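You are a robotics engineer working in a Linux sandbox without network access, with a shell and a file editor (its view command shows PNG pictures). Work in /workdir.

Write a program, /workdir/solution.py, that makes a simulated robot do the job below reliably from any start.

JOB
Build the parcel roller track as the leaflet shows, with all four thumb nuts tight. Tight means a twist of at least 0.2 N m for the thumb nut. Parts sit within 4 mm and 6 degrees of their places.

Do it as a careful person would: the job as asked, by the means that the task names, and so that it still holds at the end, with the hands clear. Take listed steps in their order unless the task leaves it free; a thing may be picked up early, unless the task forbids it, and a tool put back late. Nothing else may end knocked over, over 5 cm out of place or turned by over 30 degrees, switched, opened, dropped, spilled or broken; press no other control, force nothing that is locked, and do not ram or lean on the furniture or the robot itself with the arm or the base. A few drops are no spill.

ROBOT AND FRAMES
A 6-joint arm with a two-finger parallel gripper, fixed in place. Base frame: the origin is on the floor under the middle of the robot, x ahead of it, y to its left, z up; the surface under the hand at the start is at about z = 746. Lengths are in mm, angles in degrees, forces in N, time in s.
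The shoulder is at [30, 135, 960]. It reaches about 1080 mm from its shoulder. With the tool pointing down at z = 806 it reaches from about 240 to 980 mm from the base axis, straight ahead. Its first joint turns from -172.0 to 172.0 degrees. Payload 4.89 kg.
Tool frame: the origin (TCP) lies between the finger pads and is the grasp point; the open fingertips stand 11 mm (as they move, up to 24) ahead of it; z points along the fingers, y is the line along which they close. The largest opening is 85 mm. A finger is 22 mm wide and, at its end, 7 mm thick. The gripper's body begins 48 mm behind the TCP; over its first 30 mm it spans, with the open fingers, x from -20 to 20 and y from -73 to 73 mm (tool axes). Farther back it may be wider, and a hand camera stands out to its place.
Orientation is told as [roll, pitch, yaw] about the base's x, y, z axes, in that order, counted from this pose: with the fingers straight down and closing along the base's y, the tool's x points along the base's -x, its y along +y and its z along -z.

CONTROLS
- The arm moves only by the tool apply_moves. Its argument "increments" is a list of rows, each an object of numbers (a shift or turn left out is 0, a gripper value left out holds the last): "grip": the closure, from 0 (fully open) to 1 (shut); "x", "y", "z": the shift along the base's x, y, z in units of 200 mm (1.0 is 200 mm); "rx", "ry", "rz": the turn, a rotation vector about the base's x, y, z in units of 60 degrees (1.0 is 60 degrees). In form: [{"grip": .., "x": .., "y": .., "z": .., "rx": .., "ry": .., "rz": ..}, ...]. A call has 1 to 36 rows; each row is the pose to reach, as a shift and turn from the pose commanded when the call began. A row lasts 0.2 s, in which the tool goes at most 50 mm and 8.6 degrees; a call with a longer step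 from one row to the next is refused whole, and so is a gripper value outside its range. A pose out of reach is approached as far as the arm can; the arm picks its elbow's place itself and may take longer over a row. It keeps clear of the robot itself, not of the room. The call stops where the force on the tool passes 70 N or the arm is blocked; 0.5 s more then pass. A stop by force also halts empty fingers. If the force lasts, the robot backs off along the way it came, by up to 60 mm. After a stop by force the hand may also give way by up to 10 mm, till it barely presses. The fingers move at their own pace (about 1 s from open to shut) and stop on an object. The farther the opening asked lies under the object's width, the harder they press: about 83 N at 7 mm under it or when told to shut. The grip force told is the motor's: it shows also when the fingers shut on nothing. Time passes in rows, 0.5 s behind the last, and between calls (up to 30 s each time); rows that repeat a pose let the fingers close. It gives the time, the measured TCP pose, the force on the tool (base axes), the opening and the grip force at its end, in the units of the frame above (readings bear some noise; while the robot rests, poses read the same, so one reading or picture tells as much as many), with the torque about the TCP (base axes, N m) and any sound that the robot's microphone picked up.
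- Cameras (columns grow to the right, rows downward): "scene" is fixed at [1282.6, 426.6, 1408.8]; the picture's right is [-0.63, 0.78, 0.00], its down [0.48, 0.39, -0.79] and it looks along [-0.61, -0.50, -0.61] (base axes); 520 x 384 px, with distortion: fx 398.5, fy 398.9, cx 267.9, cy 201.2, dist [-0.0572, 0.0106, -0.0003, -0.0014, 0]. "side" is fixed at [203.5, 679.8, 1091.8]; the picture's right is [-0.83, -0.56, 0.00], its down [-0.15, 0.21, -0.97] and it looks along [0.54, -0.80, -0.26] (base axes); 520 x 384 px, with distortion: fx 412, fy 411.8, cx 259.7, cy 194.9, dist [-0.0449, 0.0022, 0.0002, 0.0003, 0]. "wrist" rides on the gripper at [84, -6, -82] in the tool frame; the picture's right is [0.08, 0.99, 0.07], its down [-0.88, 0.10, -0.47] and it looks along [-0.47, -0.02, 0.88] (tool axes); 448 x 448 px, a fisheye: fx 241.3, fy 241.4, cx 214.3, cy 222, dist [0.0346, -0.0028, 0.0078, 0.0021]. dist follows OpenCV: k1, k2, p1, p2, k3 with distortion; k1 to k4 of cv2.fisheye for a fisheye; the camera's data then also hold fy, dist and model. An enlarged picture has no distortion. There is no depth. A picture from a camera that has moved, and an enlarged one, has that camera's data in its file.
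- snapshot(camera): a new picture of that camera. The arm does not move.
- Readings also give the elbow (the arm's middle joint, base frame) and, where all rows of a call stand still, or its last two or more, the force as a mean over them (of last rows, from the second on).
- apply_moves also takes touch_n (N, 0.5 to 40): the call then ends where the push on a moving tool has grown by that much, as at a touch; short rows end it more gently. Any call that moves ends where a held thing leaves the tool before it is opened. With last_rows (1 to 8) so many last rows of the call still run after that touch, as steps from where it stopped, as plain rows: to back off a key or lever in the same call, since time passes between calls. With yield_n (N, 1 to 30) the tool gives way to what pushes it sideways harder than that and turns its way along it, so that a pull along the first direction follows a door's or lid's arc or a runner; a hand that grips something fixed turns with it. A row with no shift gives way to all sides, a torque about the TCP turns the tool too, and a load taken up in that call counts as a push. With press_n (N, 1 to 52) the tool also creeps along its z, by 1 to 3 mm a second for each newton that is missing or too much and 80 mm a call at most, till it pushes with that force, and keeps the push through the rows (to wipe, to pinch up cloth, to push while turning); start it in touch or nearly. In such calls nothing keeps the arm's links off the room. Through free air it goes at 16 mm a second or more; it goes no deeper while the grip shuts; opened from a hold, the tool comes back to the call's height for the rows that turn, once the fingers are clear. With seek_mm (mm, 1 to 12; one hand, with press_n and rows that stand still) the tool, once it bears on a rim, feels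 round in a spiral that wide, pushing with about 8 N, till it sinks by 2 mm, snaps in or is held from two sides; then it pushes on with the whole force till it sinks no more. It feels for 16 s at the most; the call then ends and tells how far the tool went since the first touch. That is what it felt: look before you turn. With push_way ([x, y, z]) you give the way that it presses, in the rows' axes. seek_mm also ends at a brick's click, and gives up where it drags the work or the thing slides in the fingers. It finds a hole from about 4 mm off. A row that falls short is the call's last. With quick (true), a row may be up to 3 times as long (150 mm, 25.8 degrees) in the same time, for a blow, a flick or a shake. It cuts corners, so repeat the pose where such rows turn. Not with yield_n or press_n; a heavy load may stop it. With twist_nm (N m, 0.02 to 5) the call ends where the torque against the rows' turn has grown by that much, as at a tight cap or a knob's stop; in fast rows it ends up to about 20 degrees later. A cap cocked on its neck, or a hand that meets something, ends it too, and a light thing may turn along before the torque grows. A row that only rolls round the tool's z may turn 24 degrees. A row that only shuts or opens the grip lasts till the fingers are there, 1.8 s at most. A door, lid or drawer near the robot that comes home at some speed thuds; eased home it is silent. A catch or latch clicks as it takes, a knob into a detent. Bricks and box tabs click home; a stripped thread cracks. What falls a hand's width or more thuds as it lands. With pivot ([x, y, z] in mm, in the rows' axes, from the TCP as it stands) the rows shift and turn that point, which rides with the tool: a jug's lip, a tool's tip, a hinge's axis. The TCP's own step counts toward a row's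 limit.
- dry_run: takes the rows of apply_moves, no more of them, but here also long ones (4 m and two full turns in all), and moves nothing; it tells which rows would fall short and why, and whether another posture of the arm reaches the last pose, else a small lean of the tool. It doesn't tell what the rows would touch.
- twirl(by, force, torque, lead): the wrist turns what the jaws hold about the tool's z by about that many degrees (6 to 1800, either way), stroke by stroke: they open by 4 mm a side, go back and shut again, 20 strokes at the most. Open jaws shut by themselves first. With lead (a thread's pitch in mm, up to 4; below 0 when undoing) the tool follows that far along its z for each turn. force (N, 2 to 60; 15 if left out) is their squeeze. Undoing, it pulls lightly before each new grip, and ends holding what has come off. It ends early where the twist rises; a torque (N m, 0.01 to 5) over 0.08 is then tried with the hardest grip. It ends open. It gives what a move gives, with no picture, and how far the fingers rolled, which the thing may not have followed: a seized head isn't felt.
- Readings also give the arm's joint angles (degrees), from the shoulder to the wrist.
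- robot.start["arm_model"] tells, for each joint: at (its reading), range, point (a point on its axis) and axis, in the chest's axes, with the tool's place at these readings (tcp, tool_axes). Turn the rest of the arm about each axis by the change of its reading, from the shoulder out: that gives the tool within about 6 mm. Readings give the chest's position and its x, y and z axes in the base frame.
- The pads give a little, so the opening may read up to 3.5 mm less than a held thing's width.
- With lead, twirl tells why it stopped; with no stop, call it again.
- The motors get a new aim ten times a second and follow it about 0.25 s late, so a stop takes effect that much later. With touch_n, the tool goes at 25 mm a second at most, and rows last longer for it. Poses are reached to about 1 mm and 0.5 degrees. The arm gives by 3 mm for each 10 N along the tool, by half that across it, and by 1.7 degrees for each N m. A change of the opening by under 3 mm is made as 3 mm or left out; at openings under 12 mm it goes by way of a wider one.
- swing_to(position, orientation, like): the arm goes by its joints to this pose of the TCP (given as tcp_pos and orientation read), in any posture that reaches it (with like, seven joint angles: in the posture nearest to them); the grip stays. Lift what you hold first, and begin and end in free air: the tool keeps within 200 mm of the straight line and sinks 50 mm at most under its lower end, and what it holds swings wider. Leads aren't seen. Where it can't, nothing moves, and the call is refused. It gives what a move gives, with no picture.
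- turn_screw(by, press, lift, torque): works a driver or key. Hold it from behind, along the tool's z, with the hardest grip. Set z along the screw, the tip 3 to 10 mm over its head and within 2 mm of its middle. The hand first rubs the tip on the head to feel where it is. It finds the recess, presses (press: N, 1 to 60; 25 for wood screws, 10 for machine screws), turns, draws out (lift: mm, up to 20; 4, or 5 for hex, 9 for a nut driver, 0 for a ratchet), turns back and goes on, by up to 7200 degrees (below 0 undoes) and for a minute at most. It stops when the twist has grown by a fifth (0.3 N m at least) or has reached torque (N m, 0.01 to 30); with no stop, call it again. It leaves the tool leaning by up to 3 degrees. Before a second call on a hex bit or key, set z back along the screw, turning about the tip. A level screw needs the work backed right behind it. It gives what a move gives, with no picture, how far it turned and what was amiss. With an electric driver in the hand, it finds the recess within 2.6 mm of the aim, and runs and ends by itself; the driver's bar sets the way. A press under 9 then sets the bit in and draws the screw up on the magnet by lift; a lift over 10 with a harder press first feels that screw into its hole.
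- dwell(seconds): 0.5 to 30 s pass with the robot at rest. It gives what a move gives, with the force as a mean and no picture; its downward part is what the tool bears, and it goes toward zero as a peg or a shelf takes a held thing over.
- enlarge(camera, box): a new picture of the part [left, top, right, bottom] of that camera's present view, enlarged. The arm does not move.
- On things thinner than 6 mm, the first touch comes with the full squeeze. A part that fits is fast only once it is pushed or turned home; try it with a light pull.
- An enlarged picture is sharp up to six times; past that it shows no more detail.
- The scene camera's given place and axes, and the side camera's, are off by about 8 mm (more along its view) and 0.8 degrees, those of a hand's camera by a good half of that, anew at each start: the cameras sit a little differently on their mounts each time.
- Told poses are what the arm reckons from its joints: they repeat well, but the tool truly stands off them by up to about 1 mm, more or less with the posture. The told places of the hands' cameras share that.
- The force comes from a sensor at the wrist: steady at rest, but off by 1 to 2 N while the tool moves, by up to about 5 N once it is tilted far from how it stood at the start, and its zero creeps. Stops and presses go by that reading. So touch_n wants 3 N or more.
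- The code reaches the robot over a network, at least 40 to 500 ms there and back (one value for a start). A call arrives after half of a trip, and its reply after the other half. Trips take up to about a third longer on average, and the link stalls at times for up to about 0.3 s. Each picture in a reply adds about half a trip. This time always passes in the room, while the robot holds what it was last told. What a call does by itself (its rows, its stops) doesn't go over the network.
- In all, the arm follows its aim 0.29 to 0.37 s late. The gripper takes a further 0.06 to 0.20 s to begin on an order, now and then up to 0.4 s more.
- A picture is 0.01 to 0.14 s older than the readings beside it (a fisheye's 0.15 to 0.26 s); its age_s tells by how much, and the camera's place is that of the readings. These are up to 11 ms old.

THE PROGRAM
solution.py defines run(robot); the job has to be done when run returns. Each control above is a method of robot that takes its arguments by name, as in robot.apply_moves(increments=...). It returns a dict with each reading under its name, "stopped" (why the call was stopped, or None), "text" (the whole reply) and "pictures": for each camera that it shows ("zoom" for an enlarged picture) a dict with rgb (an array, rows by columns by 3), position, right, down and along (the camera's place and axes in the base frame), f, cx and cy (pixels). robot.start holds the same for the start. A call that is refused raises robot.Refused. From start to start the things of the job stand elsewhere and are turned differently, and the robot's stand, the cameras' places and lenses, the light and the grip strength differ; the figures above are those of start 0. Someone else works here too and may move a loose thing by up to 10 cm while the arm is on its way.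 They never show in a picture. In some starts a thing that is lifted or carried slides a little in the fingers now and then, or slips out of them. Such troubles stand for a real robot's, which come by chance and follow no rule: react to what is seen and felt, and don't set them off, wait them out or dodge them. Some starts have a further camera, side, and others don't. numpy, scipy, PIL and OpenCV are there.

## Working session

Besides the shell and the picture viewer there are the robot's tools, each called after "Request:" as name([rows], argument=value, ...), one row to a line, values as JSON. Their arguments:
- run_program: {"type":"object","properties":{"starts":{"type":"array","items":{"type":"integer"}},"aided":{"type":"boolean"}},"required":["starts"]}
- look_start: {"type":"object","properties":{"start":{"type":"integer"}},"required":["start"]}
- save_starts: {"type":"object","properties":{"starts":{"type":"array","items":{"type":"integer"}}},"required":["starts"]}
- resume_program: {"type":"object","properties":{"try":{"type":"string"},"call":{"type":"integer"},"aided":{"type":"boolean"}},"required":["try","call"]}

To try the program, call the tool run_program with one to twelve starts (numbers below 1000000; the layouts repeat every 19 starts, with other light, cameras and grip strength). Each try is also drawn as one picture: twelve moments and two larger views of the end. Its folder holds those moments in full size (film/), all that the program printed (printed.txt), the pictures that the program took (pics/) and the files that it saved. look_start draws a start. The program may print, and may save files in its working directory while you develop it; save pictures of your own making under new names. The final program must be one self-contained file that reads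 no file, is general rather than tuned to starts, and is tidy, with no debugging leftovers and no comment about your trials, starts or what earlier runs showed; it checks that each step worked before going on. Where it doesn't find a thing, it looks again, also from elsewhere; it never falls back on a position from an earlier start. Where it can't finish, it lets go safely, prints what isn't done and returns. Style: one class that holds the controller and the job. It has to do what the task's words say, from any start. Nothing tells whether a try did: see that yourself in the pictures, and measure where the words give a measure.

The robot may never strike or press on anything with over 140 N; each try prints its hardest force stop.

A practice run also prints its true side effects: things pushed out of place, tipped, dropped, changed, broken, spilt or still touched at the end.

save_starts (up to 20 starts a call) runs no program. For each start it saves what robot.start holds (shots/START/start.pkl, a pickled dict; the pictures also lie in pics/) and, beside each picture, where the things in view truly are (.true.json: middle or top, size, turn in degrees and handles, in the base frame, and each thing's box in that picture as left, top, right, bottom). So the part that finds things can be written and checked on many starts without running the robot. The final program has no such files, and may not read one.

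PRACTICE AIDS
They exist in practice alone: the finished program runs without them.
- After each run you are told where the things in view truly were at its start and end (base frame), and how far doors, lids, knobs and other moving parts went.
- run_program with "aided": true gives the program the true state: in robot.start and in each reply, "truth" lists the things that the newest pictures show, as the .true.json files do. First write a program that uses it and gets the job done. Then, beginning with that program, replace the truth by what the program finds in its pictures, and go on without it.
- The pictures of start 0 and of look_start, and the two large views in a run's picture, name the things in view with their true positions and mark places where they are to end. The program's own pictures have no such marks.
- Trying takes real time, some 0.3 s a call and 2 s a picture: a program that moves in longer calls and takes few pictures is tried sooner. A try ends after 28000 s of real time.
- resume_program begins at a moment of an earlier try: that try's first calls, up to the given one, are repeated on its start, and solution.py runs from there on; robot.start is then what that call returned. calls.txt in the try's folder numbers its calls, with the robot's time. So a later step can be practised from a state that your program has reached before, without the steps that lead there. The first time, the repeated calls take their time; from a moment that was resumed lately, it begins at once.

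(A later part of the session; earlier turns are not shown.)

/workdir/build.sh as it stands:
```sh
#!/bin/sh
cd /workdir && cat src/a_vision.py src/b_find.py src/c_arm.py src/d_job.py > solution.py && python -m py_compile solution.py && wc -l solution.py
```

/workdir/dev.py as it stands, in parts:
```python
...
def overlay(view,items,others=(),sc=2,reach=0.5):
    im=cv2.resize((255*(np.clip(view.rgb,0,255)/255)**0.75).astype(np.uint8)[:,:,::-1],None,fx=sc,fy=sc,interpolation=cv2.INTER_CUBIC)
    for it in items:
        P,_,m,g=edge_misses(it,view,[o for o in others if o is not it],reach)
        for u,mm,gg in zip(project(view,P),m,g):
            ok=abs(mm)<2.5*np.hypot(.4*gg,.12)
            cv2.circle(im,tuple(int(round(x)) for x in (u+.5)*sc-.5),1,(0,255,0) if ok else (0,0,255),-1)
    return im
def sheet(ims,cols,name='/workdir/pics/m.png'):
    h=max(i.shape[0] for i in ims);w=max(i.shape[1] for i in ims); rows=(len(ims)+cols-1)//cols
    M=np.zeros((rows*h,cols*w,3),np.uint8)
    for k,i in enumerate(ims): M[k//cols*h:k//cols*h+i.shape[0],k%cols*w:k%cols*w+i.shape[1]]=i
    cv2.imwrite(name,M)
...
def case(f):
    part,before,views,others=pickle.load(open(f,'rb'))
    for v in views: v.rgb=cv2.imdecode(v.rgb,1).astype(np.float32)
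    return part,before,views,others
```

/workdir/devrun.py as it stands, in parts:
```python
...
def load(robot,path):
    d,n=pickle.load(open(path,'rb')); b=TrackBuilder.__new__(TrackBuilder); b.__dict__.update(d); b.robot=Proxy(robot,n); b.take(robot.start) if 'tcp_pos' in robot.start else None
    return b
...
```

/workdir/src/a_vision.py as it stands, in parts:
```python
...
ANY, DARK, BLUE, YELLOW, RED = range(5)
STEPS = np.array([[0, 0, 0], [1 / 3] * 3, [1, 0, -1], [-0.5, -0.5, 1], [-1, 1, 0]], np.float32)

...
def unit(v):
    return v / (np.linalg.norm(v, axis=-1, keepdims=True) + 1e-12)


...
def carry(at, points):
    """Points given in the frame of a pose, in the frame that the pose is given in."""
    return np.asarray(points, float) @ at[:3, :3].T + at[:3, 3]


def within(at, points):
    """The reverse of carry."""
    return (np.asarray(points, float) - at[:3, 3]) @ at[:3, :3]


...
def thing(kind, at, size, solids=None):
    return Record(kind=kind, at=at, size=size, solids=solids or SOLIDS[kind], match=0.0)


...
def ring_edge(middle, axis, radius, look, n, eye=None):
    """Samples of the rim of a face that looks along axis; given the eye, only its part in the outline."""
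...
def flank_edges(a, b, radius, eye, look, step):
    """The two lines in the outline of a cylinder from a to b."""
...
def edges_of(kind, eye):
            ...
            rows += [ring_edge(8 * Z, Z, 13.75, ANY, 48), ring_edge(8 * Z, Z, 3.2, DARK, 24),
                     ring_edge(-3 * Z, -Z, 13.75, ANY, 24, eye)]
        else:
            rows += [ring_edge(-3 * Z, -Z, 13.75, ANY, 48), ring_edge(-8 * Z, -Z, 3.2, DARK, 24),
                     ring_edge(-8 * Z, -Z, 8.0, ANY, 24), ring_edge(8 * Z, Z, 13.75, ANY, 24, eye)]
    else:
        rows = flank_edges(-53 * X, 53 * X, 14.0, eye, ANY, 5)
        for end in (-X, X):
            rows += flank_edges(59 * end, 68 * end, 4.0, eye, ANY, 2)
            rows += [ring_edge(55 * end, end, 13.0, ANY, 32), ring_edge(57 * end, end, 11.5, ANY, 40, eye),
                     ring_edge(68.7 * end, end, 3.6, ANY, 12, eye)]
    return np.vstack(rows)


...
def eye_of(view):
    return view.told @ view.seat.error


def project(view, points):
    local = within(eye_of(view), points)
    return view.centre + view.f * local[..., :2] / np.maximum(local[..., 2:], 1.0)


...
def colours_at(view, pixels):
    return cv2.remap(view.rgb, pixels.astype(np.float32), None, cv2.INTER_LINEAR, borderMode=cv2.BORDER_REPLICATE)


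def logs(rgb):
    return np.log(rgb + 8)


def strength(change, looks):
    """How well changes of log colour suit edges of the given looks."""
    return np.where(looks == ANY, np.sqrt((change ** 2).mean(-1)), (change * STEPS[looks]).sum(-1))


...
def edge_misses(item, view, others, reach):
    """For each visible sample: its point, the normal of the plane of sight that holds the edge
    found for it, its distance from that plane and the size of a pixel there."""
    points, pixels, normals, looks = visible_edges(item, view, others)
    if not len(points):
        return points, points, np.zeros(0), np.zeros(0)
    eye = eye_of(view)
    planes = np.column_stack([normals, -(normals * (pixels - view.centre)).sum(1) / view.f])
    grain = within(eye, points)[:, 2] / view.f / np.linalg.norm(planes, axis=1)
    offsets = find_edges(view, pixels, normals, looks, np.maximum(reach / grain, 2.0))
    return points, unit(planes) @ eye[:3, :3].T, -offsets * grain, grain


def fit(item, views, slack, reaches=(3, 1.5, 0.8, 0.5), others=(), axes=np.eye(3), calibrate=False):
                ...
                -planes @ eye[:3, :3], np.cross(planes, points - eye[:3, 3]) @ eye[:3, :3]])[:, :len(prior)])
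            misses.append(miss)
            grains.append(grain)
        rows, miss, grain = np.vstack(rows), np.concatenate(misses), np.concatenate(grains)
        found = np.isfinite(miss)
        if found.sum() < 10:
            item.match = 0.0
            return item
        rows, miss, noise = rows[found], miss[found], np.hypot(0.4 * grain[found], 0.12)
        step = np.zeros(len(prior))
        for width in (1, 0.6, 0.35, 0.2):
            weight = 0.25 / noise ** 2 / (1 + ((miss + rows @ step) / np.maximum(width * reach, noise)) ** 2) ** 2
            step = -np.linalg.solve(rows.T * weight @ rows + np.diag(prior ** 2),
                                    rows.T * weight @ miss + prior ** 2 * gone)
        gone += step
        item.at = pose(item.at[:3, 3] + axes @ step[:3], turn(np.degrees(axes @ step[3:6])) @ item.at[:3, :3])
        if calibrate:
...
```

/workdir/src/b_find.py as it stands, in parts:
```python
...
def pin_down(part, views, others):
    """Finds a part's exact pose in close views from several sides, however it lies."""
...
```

View /workdir/pics/m.png

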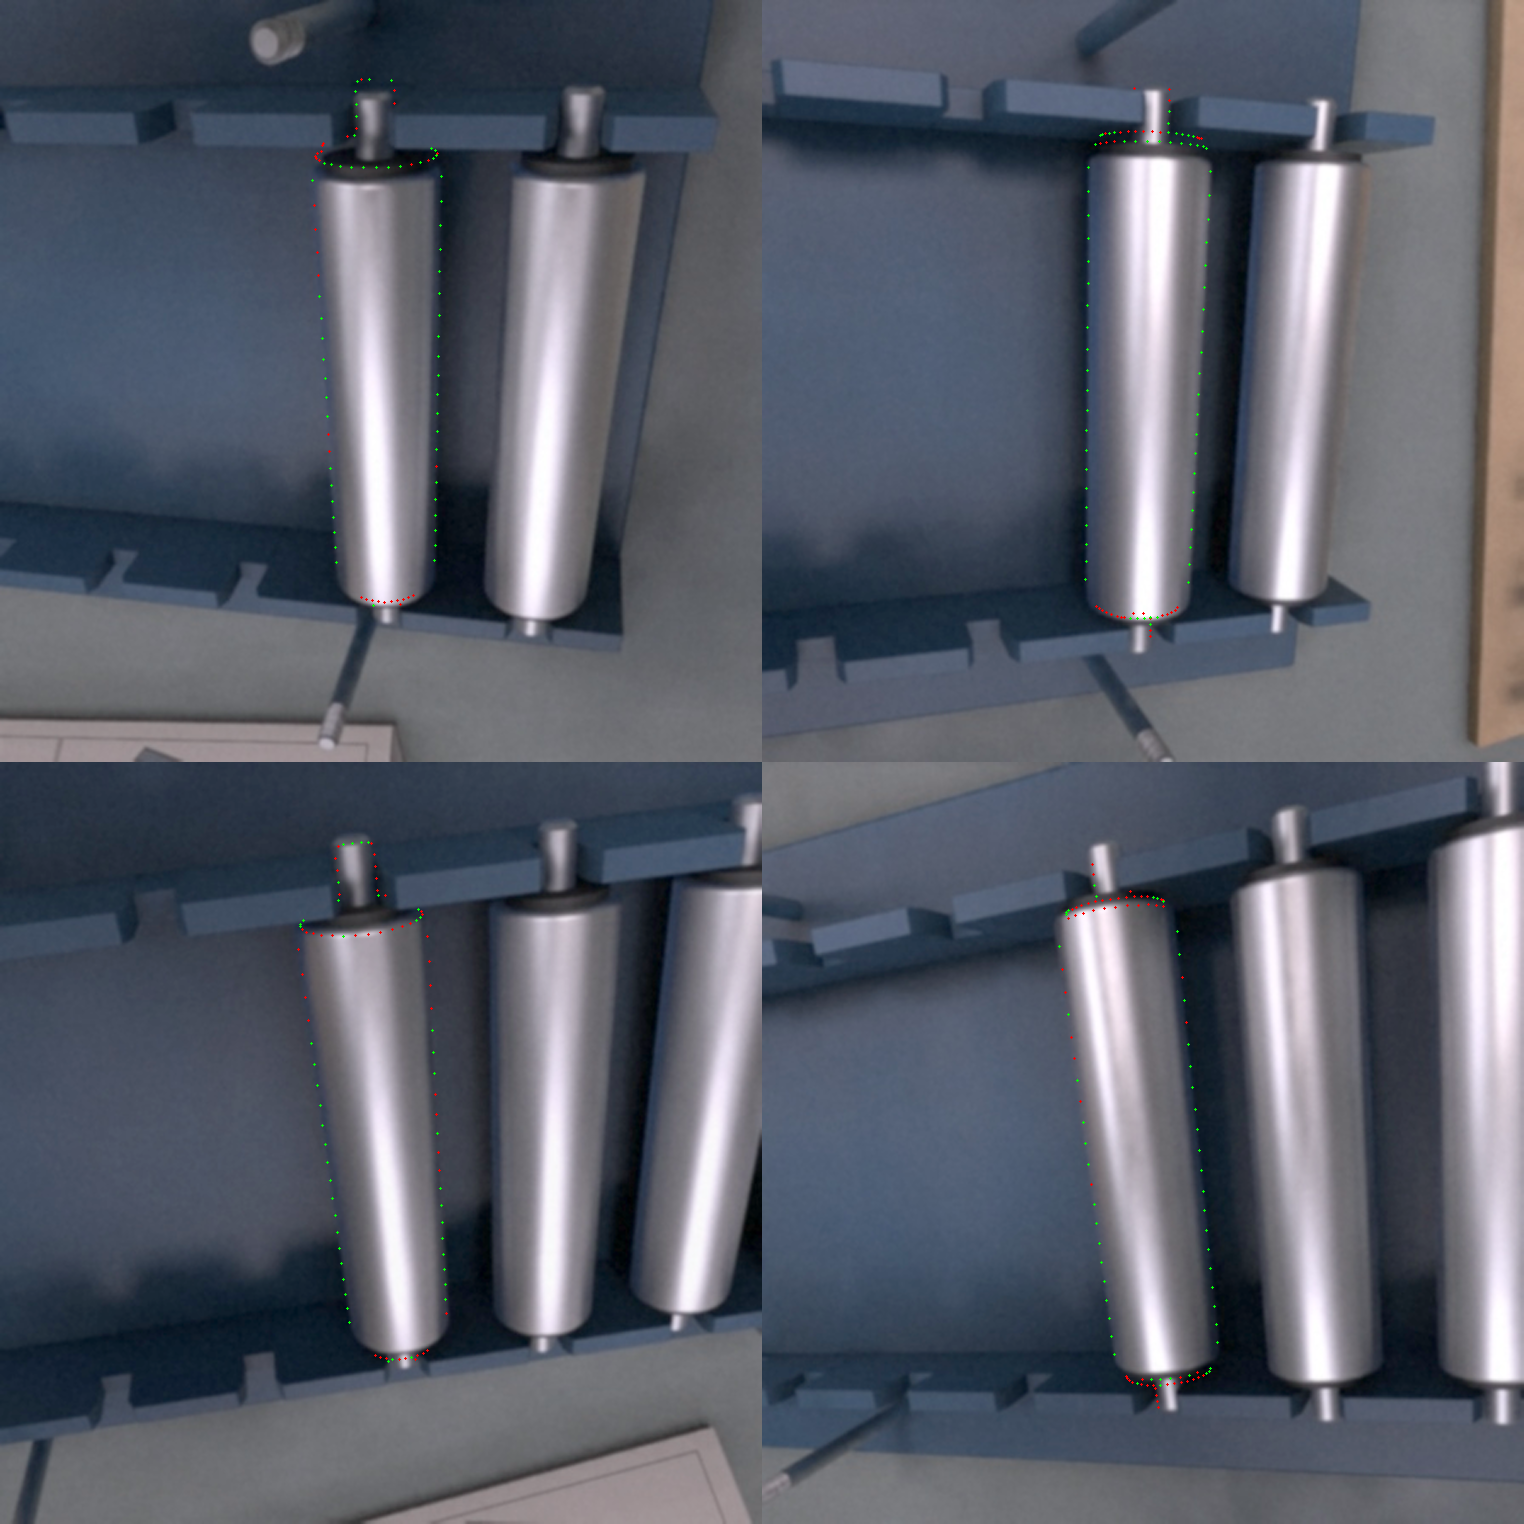

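```bash
cd /workdir; ls -d runs/01[5-9]*/cases | while read d; do echo $d $(ls $d | wc -l); done; cat > t31.py <<'E'
from dev import *
import re,os
# label steel roller cases
out=[]
for run in sorted(glob.glob('runs/01[5-9]*')):
    if not os.path.isdir(run+'/cases'): continue
    L=open(run+'/log.txt').read().split('\n')
    for i,l in enumerate(L):
        m=re.match(r'\s+pin(\d+) (.*) m([\d.]+) sc([\d.]+)',l)
        if not m: continue
        f=f'{run}/cases/{int(m[1]):03d}.pkl'
        if not os.path.exists(f): continue
        who=L[i-1].split()[2] if L[i-1].startswith('#') else ''
        prev=' '.join(L[i-4:i])
        kind='seated' if 'fit:is_seated' in prev and float(m[4])==0 else 'board' if 'travel<examine' in who else 'scan'
        out.append((f,m[2],kind,float(m[3])))
pickle.dump(out,open('cases.pkl','wb'))
from collections import Counter
print(Counter((o[1],o[2]) for o in out))
E
python t31.py
```

```text
runs/019_start0/cases 14
runs/019_start10/cases 23
runs/019_start18/cases 9
runs/019_start7/cases 59
runs/019_start9/cases 20
Counter({('steel roller', 'scan'): 72, ('steel roller', 'seated'): 24, ('steel roller', 'board'): 22, ('end stop', 'board'): 3, ('thumb nut', 'board'): 3, ('end stop', 'seated'): 1})
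```

```bash
cd /workdir; cat > t32.py <<'E'
from dev import *
C=[c for c in pickle.load(open('cases.pkl','rb')) if c[1]=='steel roller' and c[2]!='scan']
# profiles across flanks and ends, averaged, for a few
import matplotlib; matplotlib.use('Agg'); import matplotlib.pyplot as plt
fig,ax=plt.subplots(4,6,figsize=(18,11)); ax=ax.ravel()
for k,c in enumerate(C[::4][:12]):
    part,before,views,others=case(c[0])
    p=thing(part.kind,before,part.size); fit(p,views[:2],(3,3,.3 if c[2]=='seated' else 2,.01,.01,1),(3,2,1,.6),others)
    for j,v in enumerate(views[:2]):
        eye=within(p.at,eye_of(v)[:3,3])/p.size
        t=unit(eye*[0,1,1]); s=np.cross(X,t); ys=np.linspace(-19,19,200)
        P=np.array([[x*X+y*s for y in ys] for x in np.linspace(-8,8,9)])*p.size
        col=colours_at(v,project(v,carry(p.at,P))).mean(0)
        a=ax[2*k+j]
        for ch,cc in enumerate('rgb'): a.plot(ys,logs(col[:,ch]),cc)
        a.axvline(14.05);a.axvline(-14.05); a.set_title(c[0][9:]+c[2]+' %.2f'%p.match,fontsize=8)
plt.tight_layout(); plt.savefig('pics/m.png',dpi=80)
E
python t32.py
```

```text
Traceback (most recent call last):
  File "/workdir/t32.py", line 4, in <module>
    import matplotlib; matplotlib.use('Agg'); import matplotlib.pyplot as plt
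    ^^^^^^^^^^^^^^^^^
ModuleNotFoundError: No module named 'matplotlib'
```

```bash
cd /workdir; cat > t32.py <<'E'
from dev import *
C=[c for c in pickle.load(open('cases.pkl','rb')) if c[1]=='steel roller' and c[2]!='scan']
ims=[]
for k,c in enumerate(C[::4][:12]):
    part,before,views,others=case(c[0])
    p=thing(part.kind,before,part.size); fit(p,views[:2],(3,3,.3 if c[2]=='seated' else 2,.01,.01,1),(3,2,1,.6),others)
    for j,v in enumerate(views[:2]):
        eye=within(p.at,eye_of(v)[:3,3])/p.size
        t=unit(eye*[0,1,1]); s=np.cross(X,t); ys=np.linspace(-19,19,260)
        P=np.array([[x*X+y*s for y in ys] for x in np.linspace(-8,8,9)])*p.size
        col=colours_at(v,project(v,carry(p.at,P))).mean(0)
        im=np.full((230,264,3),255,np.uint8)
        for y in(-14.05,14.05): u=int(round((y+19)/38*259)); cv2.line(im,(u,0),(u,230),(160,160,160),1)
        for ch,cc in enumerate([(0,0,255),(0,160,0),(255,0,0)]):
            cv2.polylines(im,[np.column_stack([np.arange(260),225-(logs(col[:,ch])-3.2)*85]).astype(np.int32)],False,cc,1,cv2.LINE_AA)
        cv2.putText(im,c[0][14:].replace('cases/','')[:-4]+' '+c[2]+' %.2f'%p.match,(40,12),0,.45,(0,0,0),1); im[:,-1]=0; im[-1]=0
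        ims.append(im)
sheet(ims,6)
E
python t32.py
```

```text
(no output)
```

View /workdir/pics/m.png

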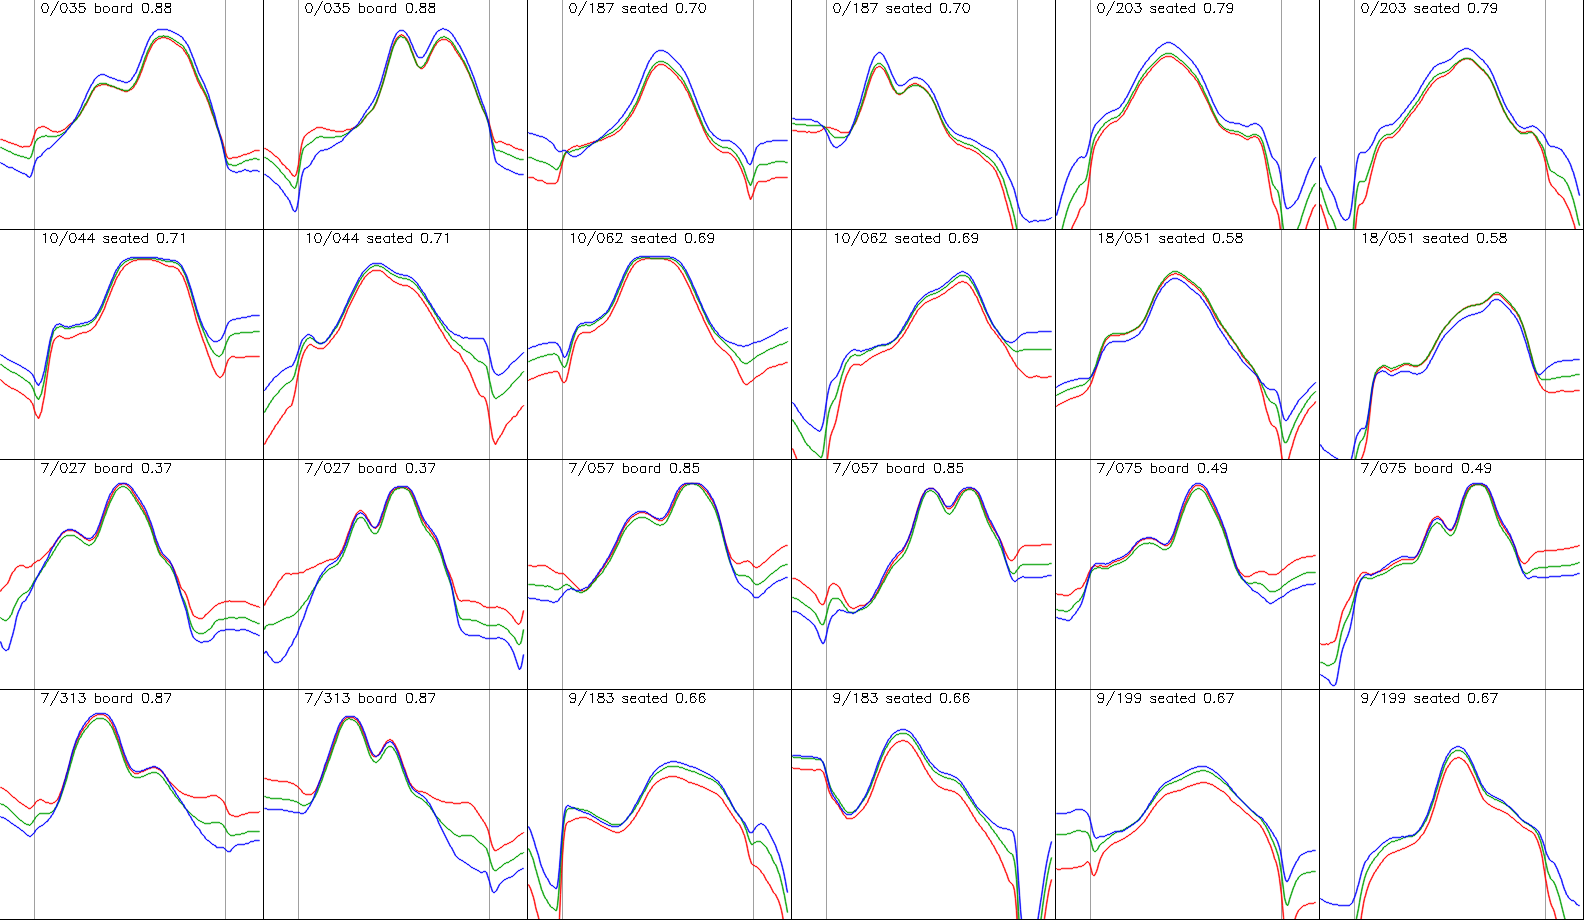

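```bash
cd /workdir; cat > t33.py <<'E'
import dev
from dev import *
C=[c for c in pickle.load(open('cases.pkl','rb')) if c[1]=='steel roller']
D=[(c,case(c[0])) for c in C if c[2]!='scan']
F=[(c,case(c[0])) for c in C if c[2]=='scan'][::4]
def make(hat=0,mix=1,ks=(-1.2,0,1.2),thr=.014,plain=True):
    def find_edges(view, pixels, normals, looks, reach):
        n = int(min(reach.max(), 60)) + 4+hat//2
        steps = np.arange(-n, n + 1)
        across = pixels[:, None] + steps[:, None] * normals[:, None]
        along = (normals[:, ::-1] * [1, -1])[:, None]
        profile = np.mean([colours_at(view, across + k * along) for k in ks], 0)
        power = strength(np.gradient(logs(profile), axis=1), looks[:, None]).astype(np.float32)
        if hat: power=power-mix*cv2.morphologyEx(np.maximum(power,0),cv2.MORPH_OPEN,np.ones((1,hat),np.uint8))
        peak = (power >= np.roll(power, 1, 1)) & (power > np.roll(power, -1, 1)) & (power > thr)
        worth = np.sqrt(np.clip(power, 0, 0.12)) * np.exp(-(steps / reach[:, None]) ** 2)
        worth *= peak & (np.abs(steps) <= np.minimum(reach[:, None] + 0.5, n - 4))
        best, each = np.clip(worth.argmax(1), 3, 2 * n - 3), np.arange(len(pixels))
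        slope = np.linalg.norm(np.gradient(profile, axis=1), axis=2) if plain else power
        best += np.argmax([slope[each, best + k] for k in (-1, 0, 1)], 0) - 1
        a, b, c = (slope[each, best + k] for k in (-1, 0, 1))
        exact = steps[best] + np.clip(0.5 * (c - a) / np.maximum(2 * b - a - c, 1e-6), -0.5, 0.5)
        return np.where(worth.max(1) > 0, exact, np.nan)
    return find_edges
def ev(name):
    R=[];t=time.time()
    for c,(part,before,views,others) in D:
        p=thing(part.kind,before,part.size); dev.pin_down(p,views[:2],others)
        R.append((p.match,p.at[2,3]-others[0].at[2,3]-(34 if c[2]=='seated' else 22)*p.size,abs(p.at[2,0])*57,c[2]=='seated'))
    R=np.array(R); M=[]
    for c,(part,before,views,others) in F:
        p=thing(part.kind,before,part.size); dev.pin_down(p,views,others); M.append(p.match)
    print(name,'%.0fs'%(time.time()-t))
    for s in (0,1):
        r=R[R[:,3]==s]; print('  seated' if s else '  board ','match',np.percentile(r[:,0],[0,10,25,50,100]),'dz',np.percentile(r[:,1],[0,10,50,90,100]),'tilted',(r[:,2]>.5).sum())
    print('  false',np.sort(M)[-6:])
if __name__=='__main__':
  for name,k in [('base',{}),('hat9',dict(hat=9,thr=.008)),('hat9 long',dict(hat=9,thr=.006,ks=(-3,-1.5,0,1.5,3))),('hat9 long log',dict(hat=9,thr=.006,ks=(-3,-1.5,0,1.5,3),plain=False))][int(sys.argv[1])::2]:
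    dev.find_edges=make(**k); ev(name)
E
(python t33.py 0 > o0.txt & python t33.py 1 > o1.txt; wait); cat o0.txt o1.txt
```

```text
base 124s
  board  match [0.59 0.7  0.75 0.82 0.87] dz [-1.25 -0.37  0.17  0.57 11.43] tilted 2
  seated match [0.59 0.65 0.68 0.71 0.79] dz [-4.41 -1.38  0.16  0.49  0.88] tilted 0
  false [0.43 0.44 0.48 0.49 0.53 0.58]
hat9 long 138s
  board  match [0.52 0.67 0.72 0.76 0.85] dz [-1.81 -0.44  0.14  0.46 11.45] tilted 0
  seated match [0.55 0.6  0.63 0.67 0.78] dz [-4.43 -0.9   0.21  0.48  0.85] tilted 2
  false [0.44 0.44 0.46 0.47 0.51 0.52]
hat9 140s
  board  match [0.63 0.67 0.71 0.77 0.85] dz [-1.56 -0.37  0.17  0.48 11.29] tilted 2
  seated match [0.55 0.63 0.65 0.69 0.79] dz [-4.46 -1.3   0.09  0.5   0.9 ] tilted 3
  false [0.44 0.46 0.47 0.48 0.52 0.54]
hat9 long log 117s
  board  match [0.58 0.63 0.73 0.78 0.87] dz [-3.29 -0.99  0.08  0.48 11.29] tilted 2
  seated match [0.59 0.65 0.68 0.72 0.82] dz [-1.49 -0.61  0.01  0.67  0.96] tilted 0
  false [0.43 0.46 0.5  0.51 0.52 0.55]
```

```bash
cd /workdir; cat > t34.py <<'E'
from t33 import *
from collections import defaultdict
G=defaultdict(list); ims=[]
for n,(c,(part,before,views,others)) in enumerate(D):
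    p=part
    if p.match<.64: continue
    for v in views[:2]:
        P,_,m,g=edge_misses(p,v,others,1.2); L=within(p.at,P)/p.size; e=within(p.at,eye_of(v)[:3,3])/p.size
        for l,mm,gg in zip(L,m,g):
            r=round(np.hypot(l[1],l[2]),1); ang=np.degrees(np.arcsin(unit(e-l)[0]*np.sign(l[0])))
            out=unit(l*[0,1,1]); fr=out@unit((e-l)*[0,1,1])
            key=(c[2],r,'' if r in(14,4) else 'face' if ang>0 else 'back<15' if ang>-15 else 'back','' if r in(14,4) else 'near' if fr>.5 else 'side' if fr>-.5 else 'far')
            G[key].append((mm,abs(mm)<2.5*np.hypot(.4*gg,.12)))
        if n%7==0:
            for end in(-1,1):
                u=project(v,carry(p.at,[end*58*p.size,0,0])); im=overlay(v,[p],others,sc=3); im=cv2.getRectSubPix(im,(270,200),tuple(u*3)); ims.append(im)
for k in sorted(G):
    a=np.array(G[k]); print(k,len(a),'hit %.2f'%a[:,1].mean(),'miss',np.nanpercentile(a[:,0],[25,50,75]),'nan %.2f'%np.isnan(a[:,0]).mean())
sheet(ims[:24],6)
E
python t34.py | sed 's/np.float64//'
```

```text
('board', (3.6), 'face', 'far') 37 hit 0.46 miss [-0.03  0.23  0.88] nan 0.00
('board', (3.6), 'face', 'side') 18 hit 0.83 miss [-0.06  0.09  0.18] nan 0.11
('board', (4.0), '', '') 518 hit 0.57 miss [-0.07  0.08  0.57] nan 0.13
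('board', (11.5), 'back', 'near') 442 hit 0.80 miss [-0.03  0.04  0.22] nan 0.00
('board', (11.5), 'back', 'side') 91 hit 0.88 miss [-0.17 -0.1  -0.03] nan 0.00
('board', (11.5), 'back<15', 'near') 257 hit 1.00 miss [-0.03  0.01  0.03] nan 0.00
('board', (11.5), 'back<15', 'side') 128 hit 0.97 miss [0.03 0.1  0.2 ] nan 0.00
('board', (11.5), 'face', 'far') 183 hit 0.87 miss [-0.29 -0.09  0.01] nan 0.02
('board', (11.5), 'face', 'side') 135 hit 0.93 miss [-0.05  0.06  0.24] nan 0.01
('board', (13.0), 'back', 'near') 69 hit 0.77 miss [0.24 0.42 0.51] nan 0.00
('board', (13.0), 'back<15', 'near') 203 hit 0.70 miss [-0.03  0.05  0.49] nan 0.00
('board', (13.0), 'back<15', 'side') 77 hit 0.81 miss [0.04 0.12 0.26] nan 0.03
('board', (13.0), 'face', 'near') 203 hit 0.63 miss [-0.17  0.13  0.42] nan 0.00
('board', (13.0), 'face', 'side') 217 hit 0.48 miss [-0.55 -0.08  0.23] nan 0.15
('board', (14.0), '', '') 1680 hit 0.85 miss [-0.03  0.06  0.16] nan 0.05
('seated', (3.6), 'face', 'far') 20 hit 0.75 miss [-0.14 -0.01  0.22] nan 0.05
('seated', (3.6), 'face', 'side') 11 hit 0.91 miss [0.1  0.2  0.38] nan 0.00
('seated', (4.0), '', '') 304 hit 0.46 miss [-0.13  0.11  0.61] nan 0.14
('seated', (11.5), 'back', 'near') 446 hit 0.55 miss [-0.37  0.06  0.64] nan 0.03
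('seated', (11.5), 'back', 'side') 94 hit 0.33 miss [-0.35  0.45  1.  ] nan 0.03
('seated', (11.5), 'back<15', 'near') 269 hit 0.86 miss [-0.19 -0.02  0.07] nan 0.04
('seated', (11.5), 'back<15', 'side') 140 hit 0.81 miss [-0.23  0.    0.12] nan 0.02
('seated', (11.5), 'face', 'far') 56 hit 0.70 miss [-0.1   0.04  0.24] nan 0.02
('seated', (11.5), 'face', 'side') 54 hit 0.50 miss [-0.36  0.06  0.37] nan 0.04
('seated', (13.0), 'back', 'near') 75 hit 0.68 miss [-0.04  0.3   0.44] nan 0.03
('seated', (13.0), 'back<15', 'near') 190 hit 0.49 miss [0.01 0.28 0.74] nan 0.02
('seated', (13.0), 'back<15', 'side') 59 hit 0.85 miss [0.04 0.14 0.31] nan 0.00
('seated', (13.0), 'face', 'far') 3 hit 1.00 miss [-0.23 -0.12 -0.03] nan 0.00
('seated', (13.0), 'face', 'near') 222 hit 0.45 miss [-0.63 -0.09  0.37] nan 0.00
('seated', (13.0), 'face', 'side') 217 hit 0.63 miss [-0.31  0.    0.25] nan 0.03
('seated', (14.0), '', '') 1680 hit 0.87 miss [-0.03  0.02  0.12] nan 0.01
```

View /workdir/pics/m.png

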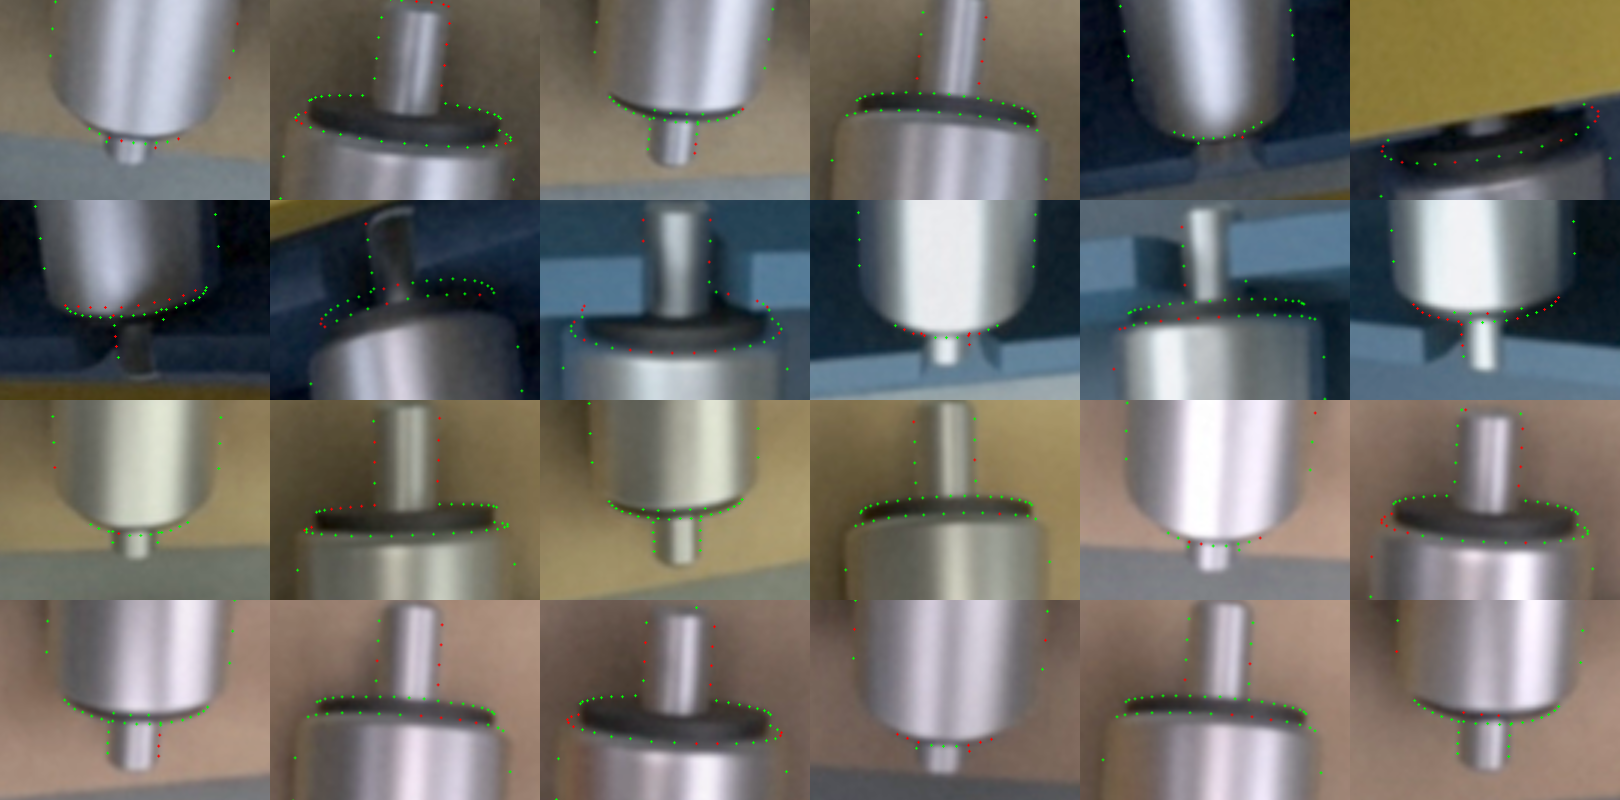

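```bash
cd /workdir; cat > t35.py <<'E'
from t33 import *
import re
src=open('src/a_vision.py').read()
def variant(floor,vague):
    s=src
    if vague:
        s=s.replace("rows += flank_edges(59 * end, 68 * end, 4.0, eye, ANY, 2)","rows += flank_edges(59 * end, 68 * end, 3.8, eye, 5, 2)")
        s=s.replace("ring_edge(55 * end, end, 13.0, ANY, 32), ring_edge(57 * end, end, 11.5, ANY, 40, eye)","ring_edge(54.7 * end, end, 13.3, 5, 32), ring_edge(57 * end, end, 11.5, 5, 32, eye)")
        s=s.replace("[-1, 1, 0]], np.float32)","[-1, 1, 0],[0,0,0]], np.float32)").replace("np.where(looks == ANY, np.sqrt","np.where(looks%5 == ANY, np.sqrt")
        s=s.replace("np.maximum(reach / grain, 2.0))","np.maximum(np.maximum(reach,(looks==5)*2.5*%f) / grain, 2.0))"%vague)
        s=s.replace("-offsets * grain, grain\n","-offsets * grain, np.hypot(grain,(looks==5)*%f/.4)\n"%vague)
    s=s.replace("grain[found], 0.12)","grain[found], %f)"%floor)
    exec(s,dev.__dict__)
for a in [(.25,0),(.12,.3),(.12,.4),(.18,.3)][int(sys.argv[1])::2]:
    variant(*a); ev(str(a))
E
(python t35.py 0 > o0.txt & python t35.py 1 > o1.txt; wait); cat o0.txt o1.txt
```

```text
(0.25, 0) 84s
  board  match [0.65 0.72 0.78 0.85 0.95] dz [-4.73 -1.75  0.2   0.74 11.19] tilted 3
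  seated match [0.74 0.76 0.79 0.8  0.89] dz [-5.96 -0.8   0.14  0.46  0.9 ] tilted 2
  false [0.55 0.56 0.57 0.6  0.7  0.71]
(0.12, 0.4) 80s
  board  match [0.66 0.73 0.77 0.85 0.97] dz [-5.61 -4.73  0.19  1.3  28.66] tilted 3
  seated match [0.75 0.79 0.84 0.86 0.93] dz [-4.72 -2.03  0.18  0.67  3.96] tilted 2
  false [0.56 0.57 0.58 0.64 0.67 0.72]
(0.12, 0.3) 82s
  board  match [0.57 0.67 0.73 0.85 0.95] dz [-4.8  -4.31  0.17  1.23  8.49] tilted 4
  seated match [0.75 0.76 0.82 0.85 0.93] dz [-21.57  -2.38   0.12   0.54   0.8 ] tilted 2
  false [0.51 0.54 0.55 0.63 0.63 0.67]
(0.18, 0.3) 82s
  board  match [0.6  0.72 0.8  0.87 0.96] dz [-5.22 -4.49  0.15  0.71  6.46] tilted 1
  seated match [0.73 0.78 0.83 0.86 0.94] dz [-6.29 -2.63  0.07  0.45  0.96] tilted 3
  false [0.57 0.58 0.61 0.62 0.66 0.75]
```

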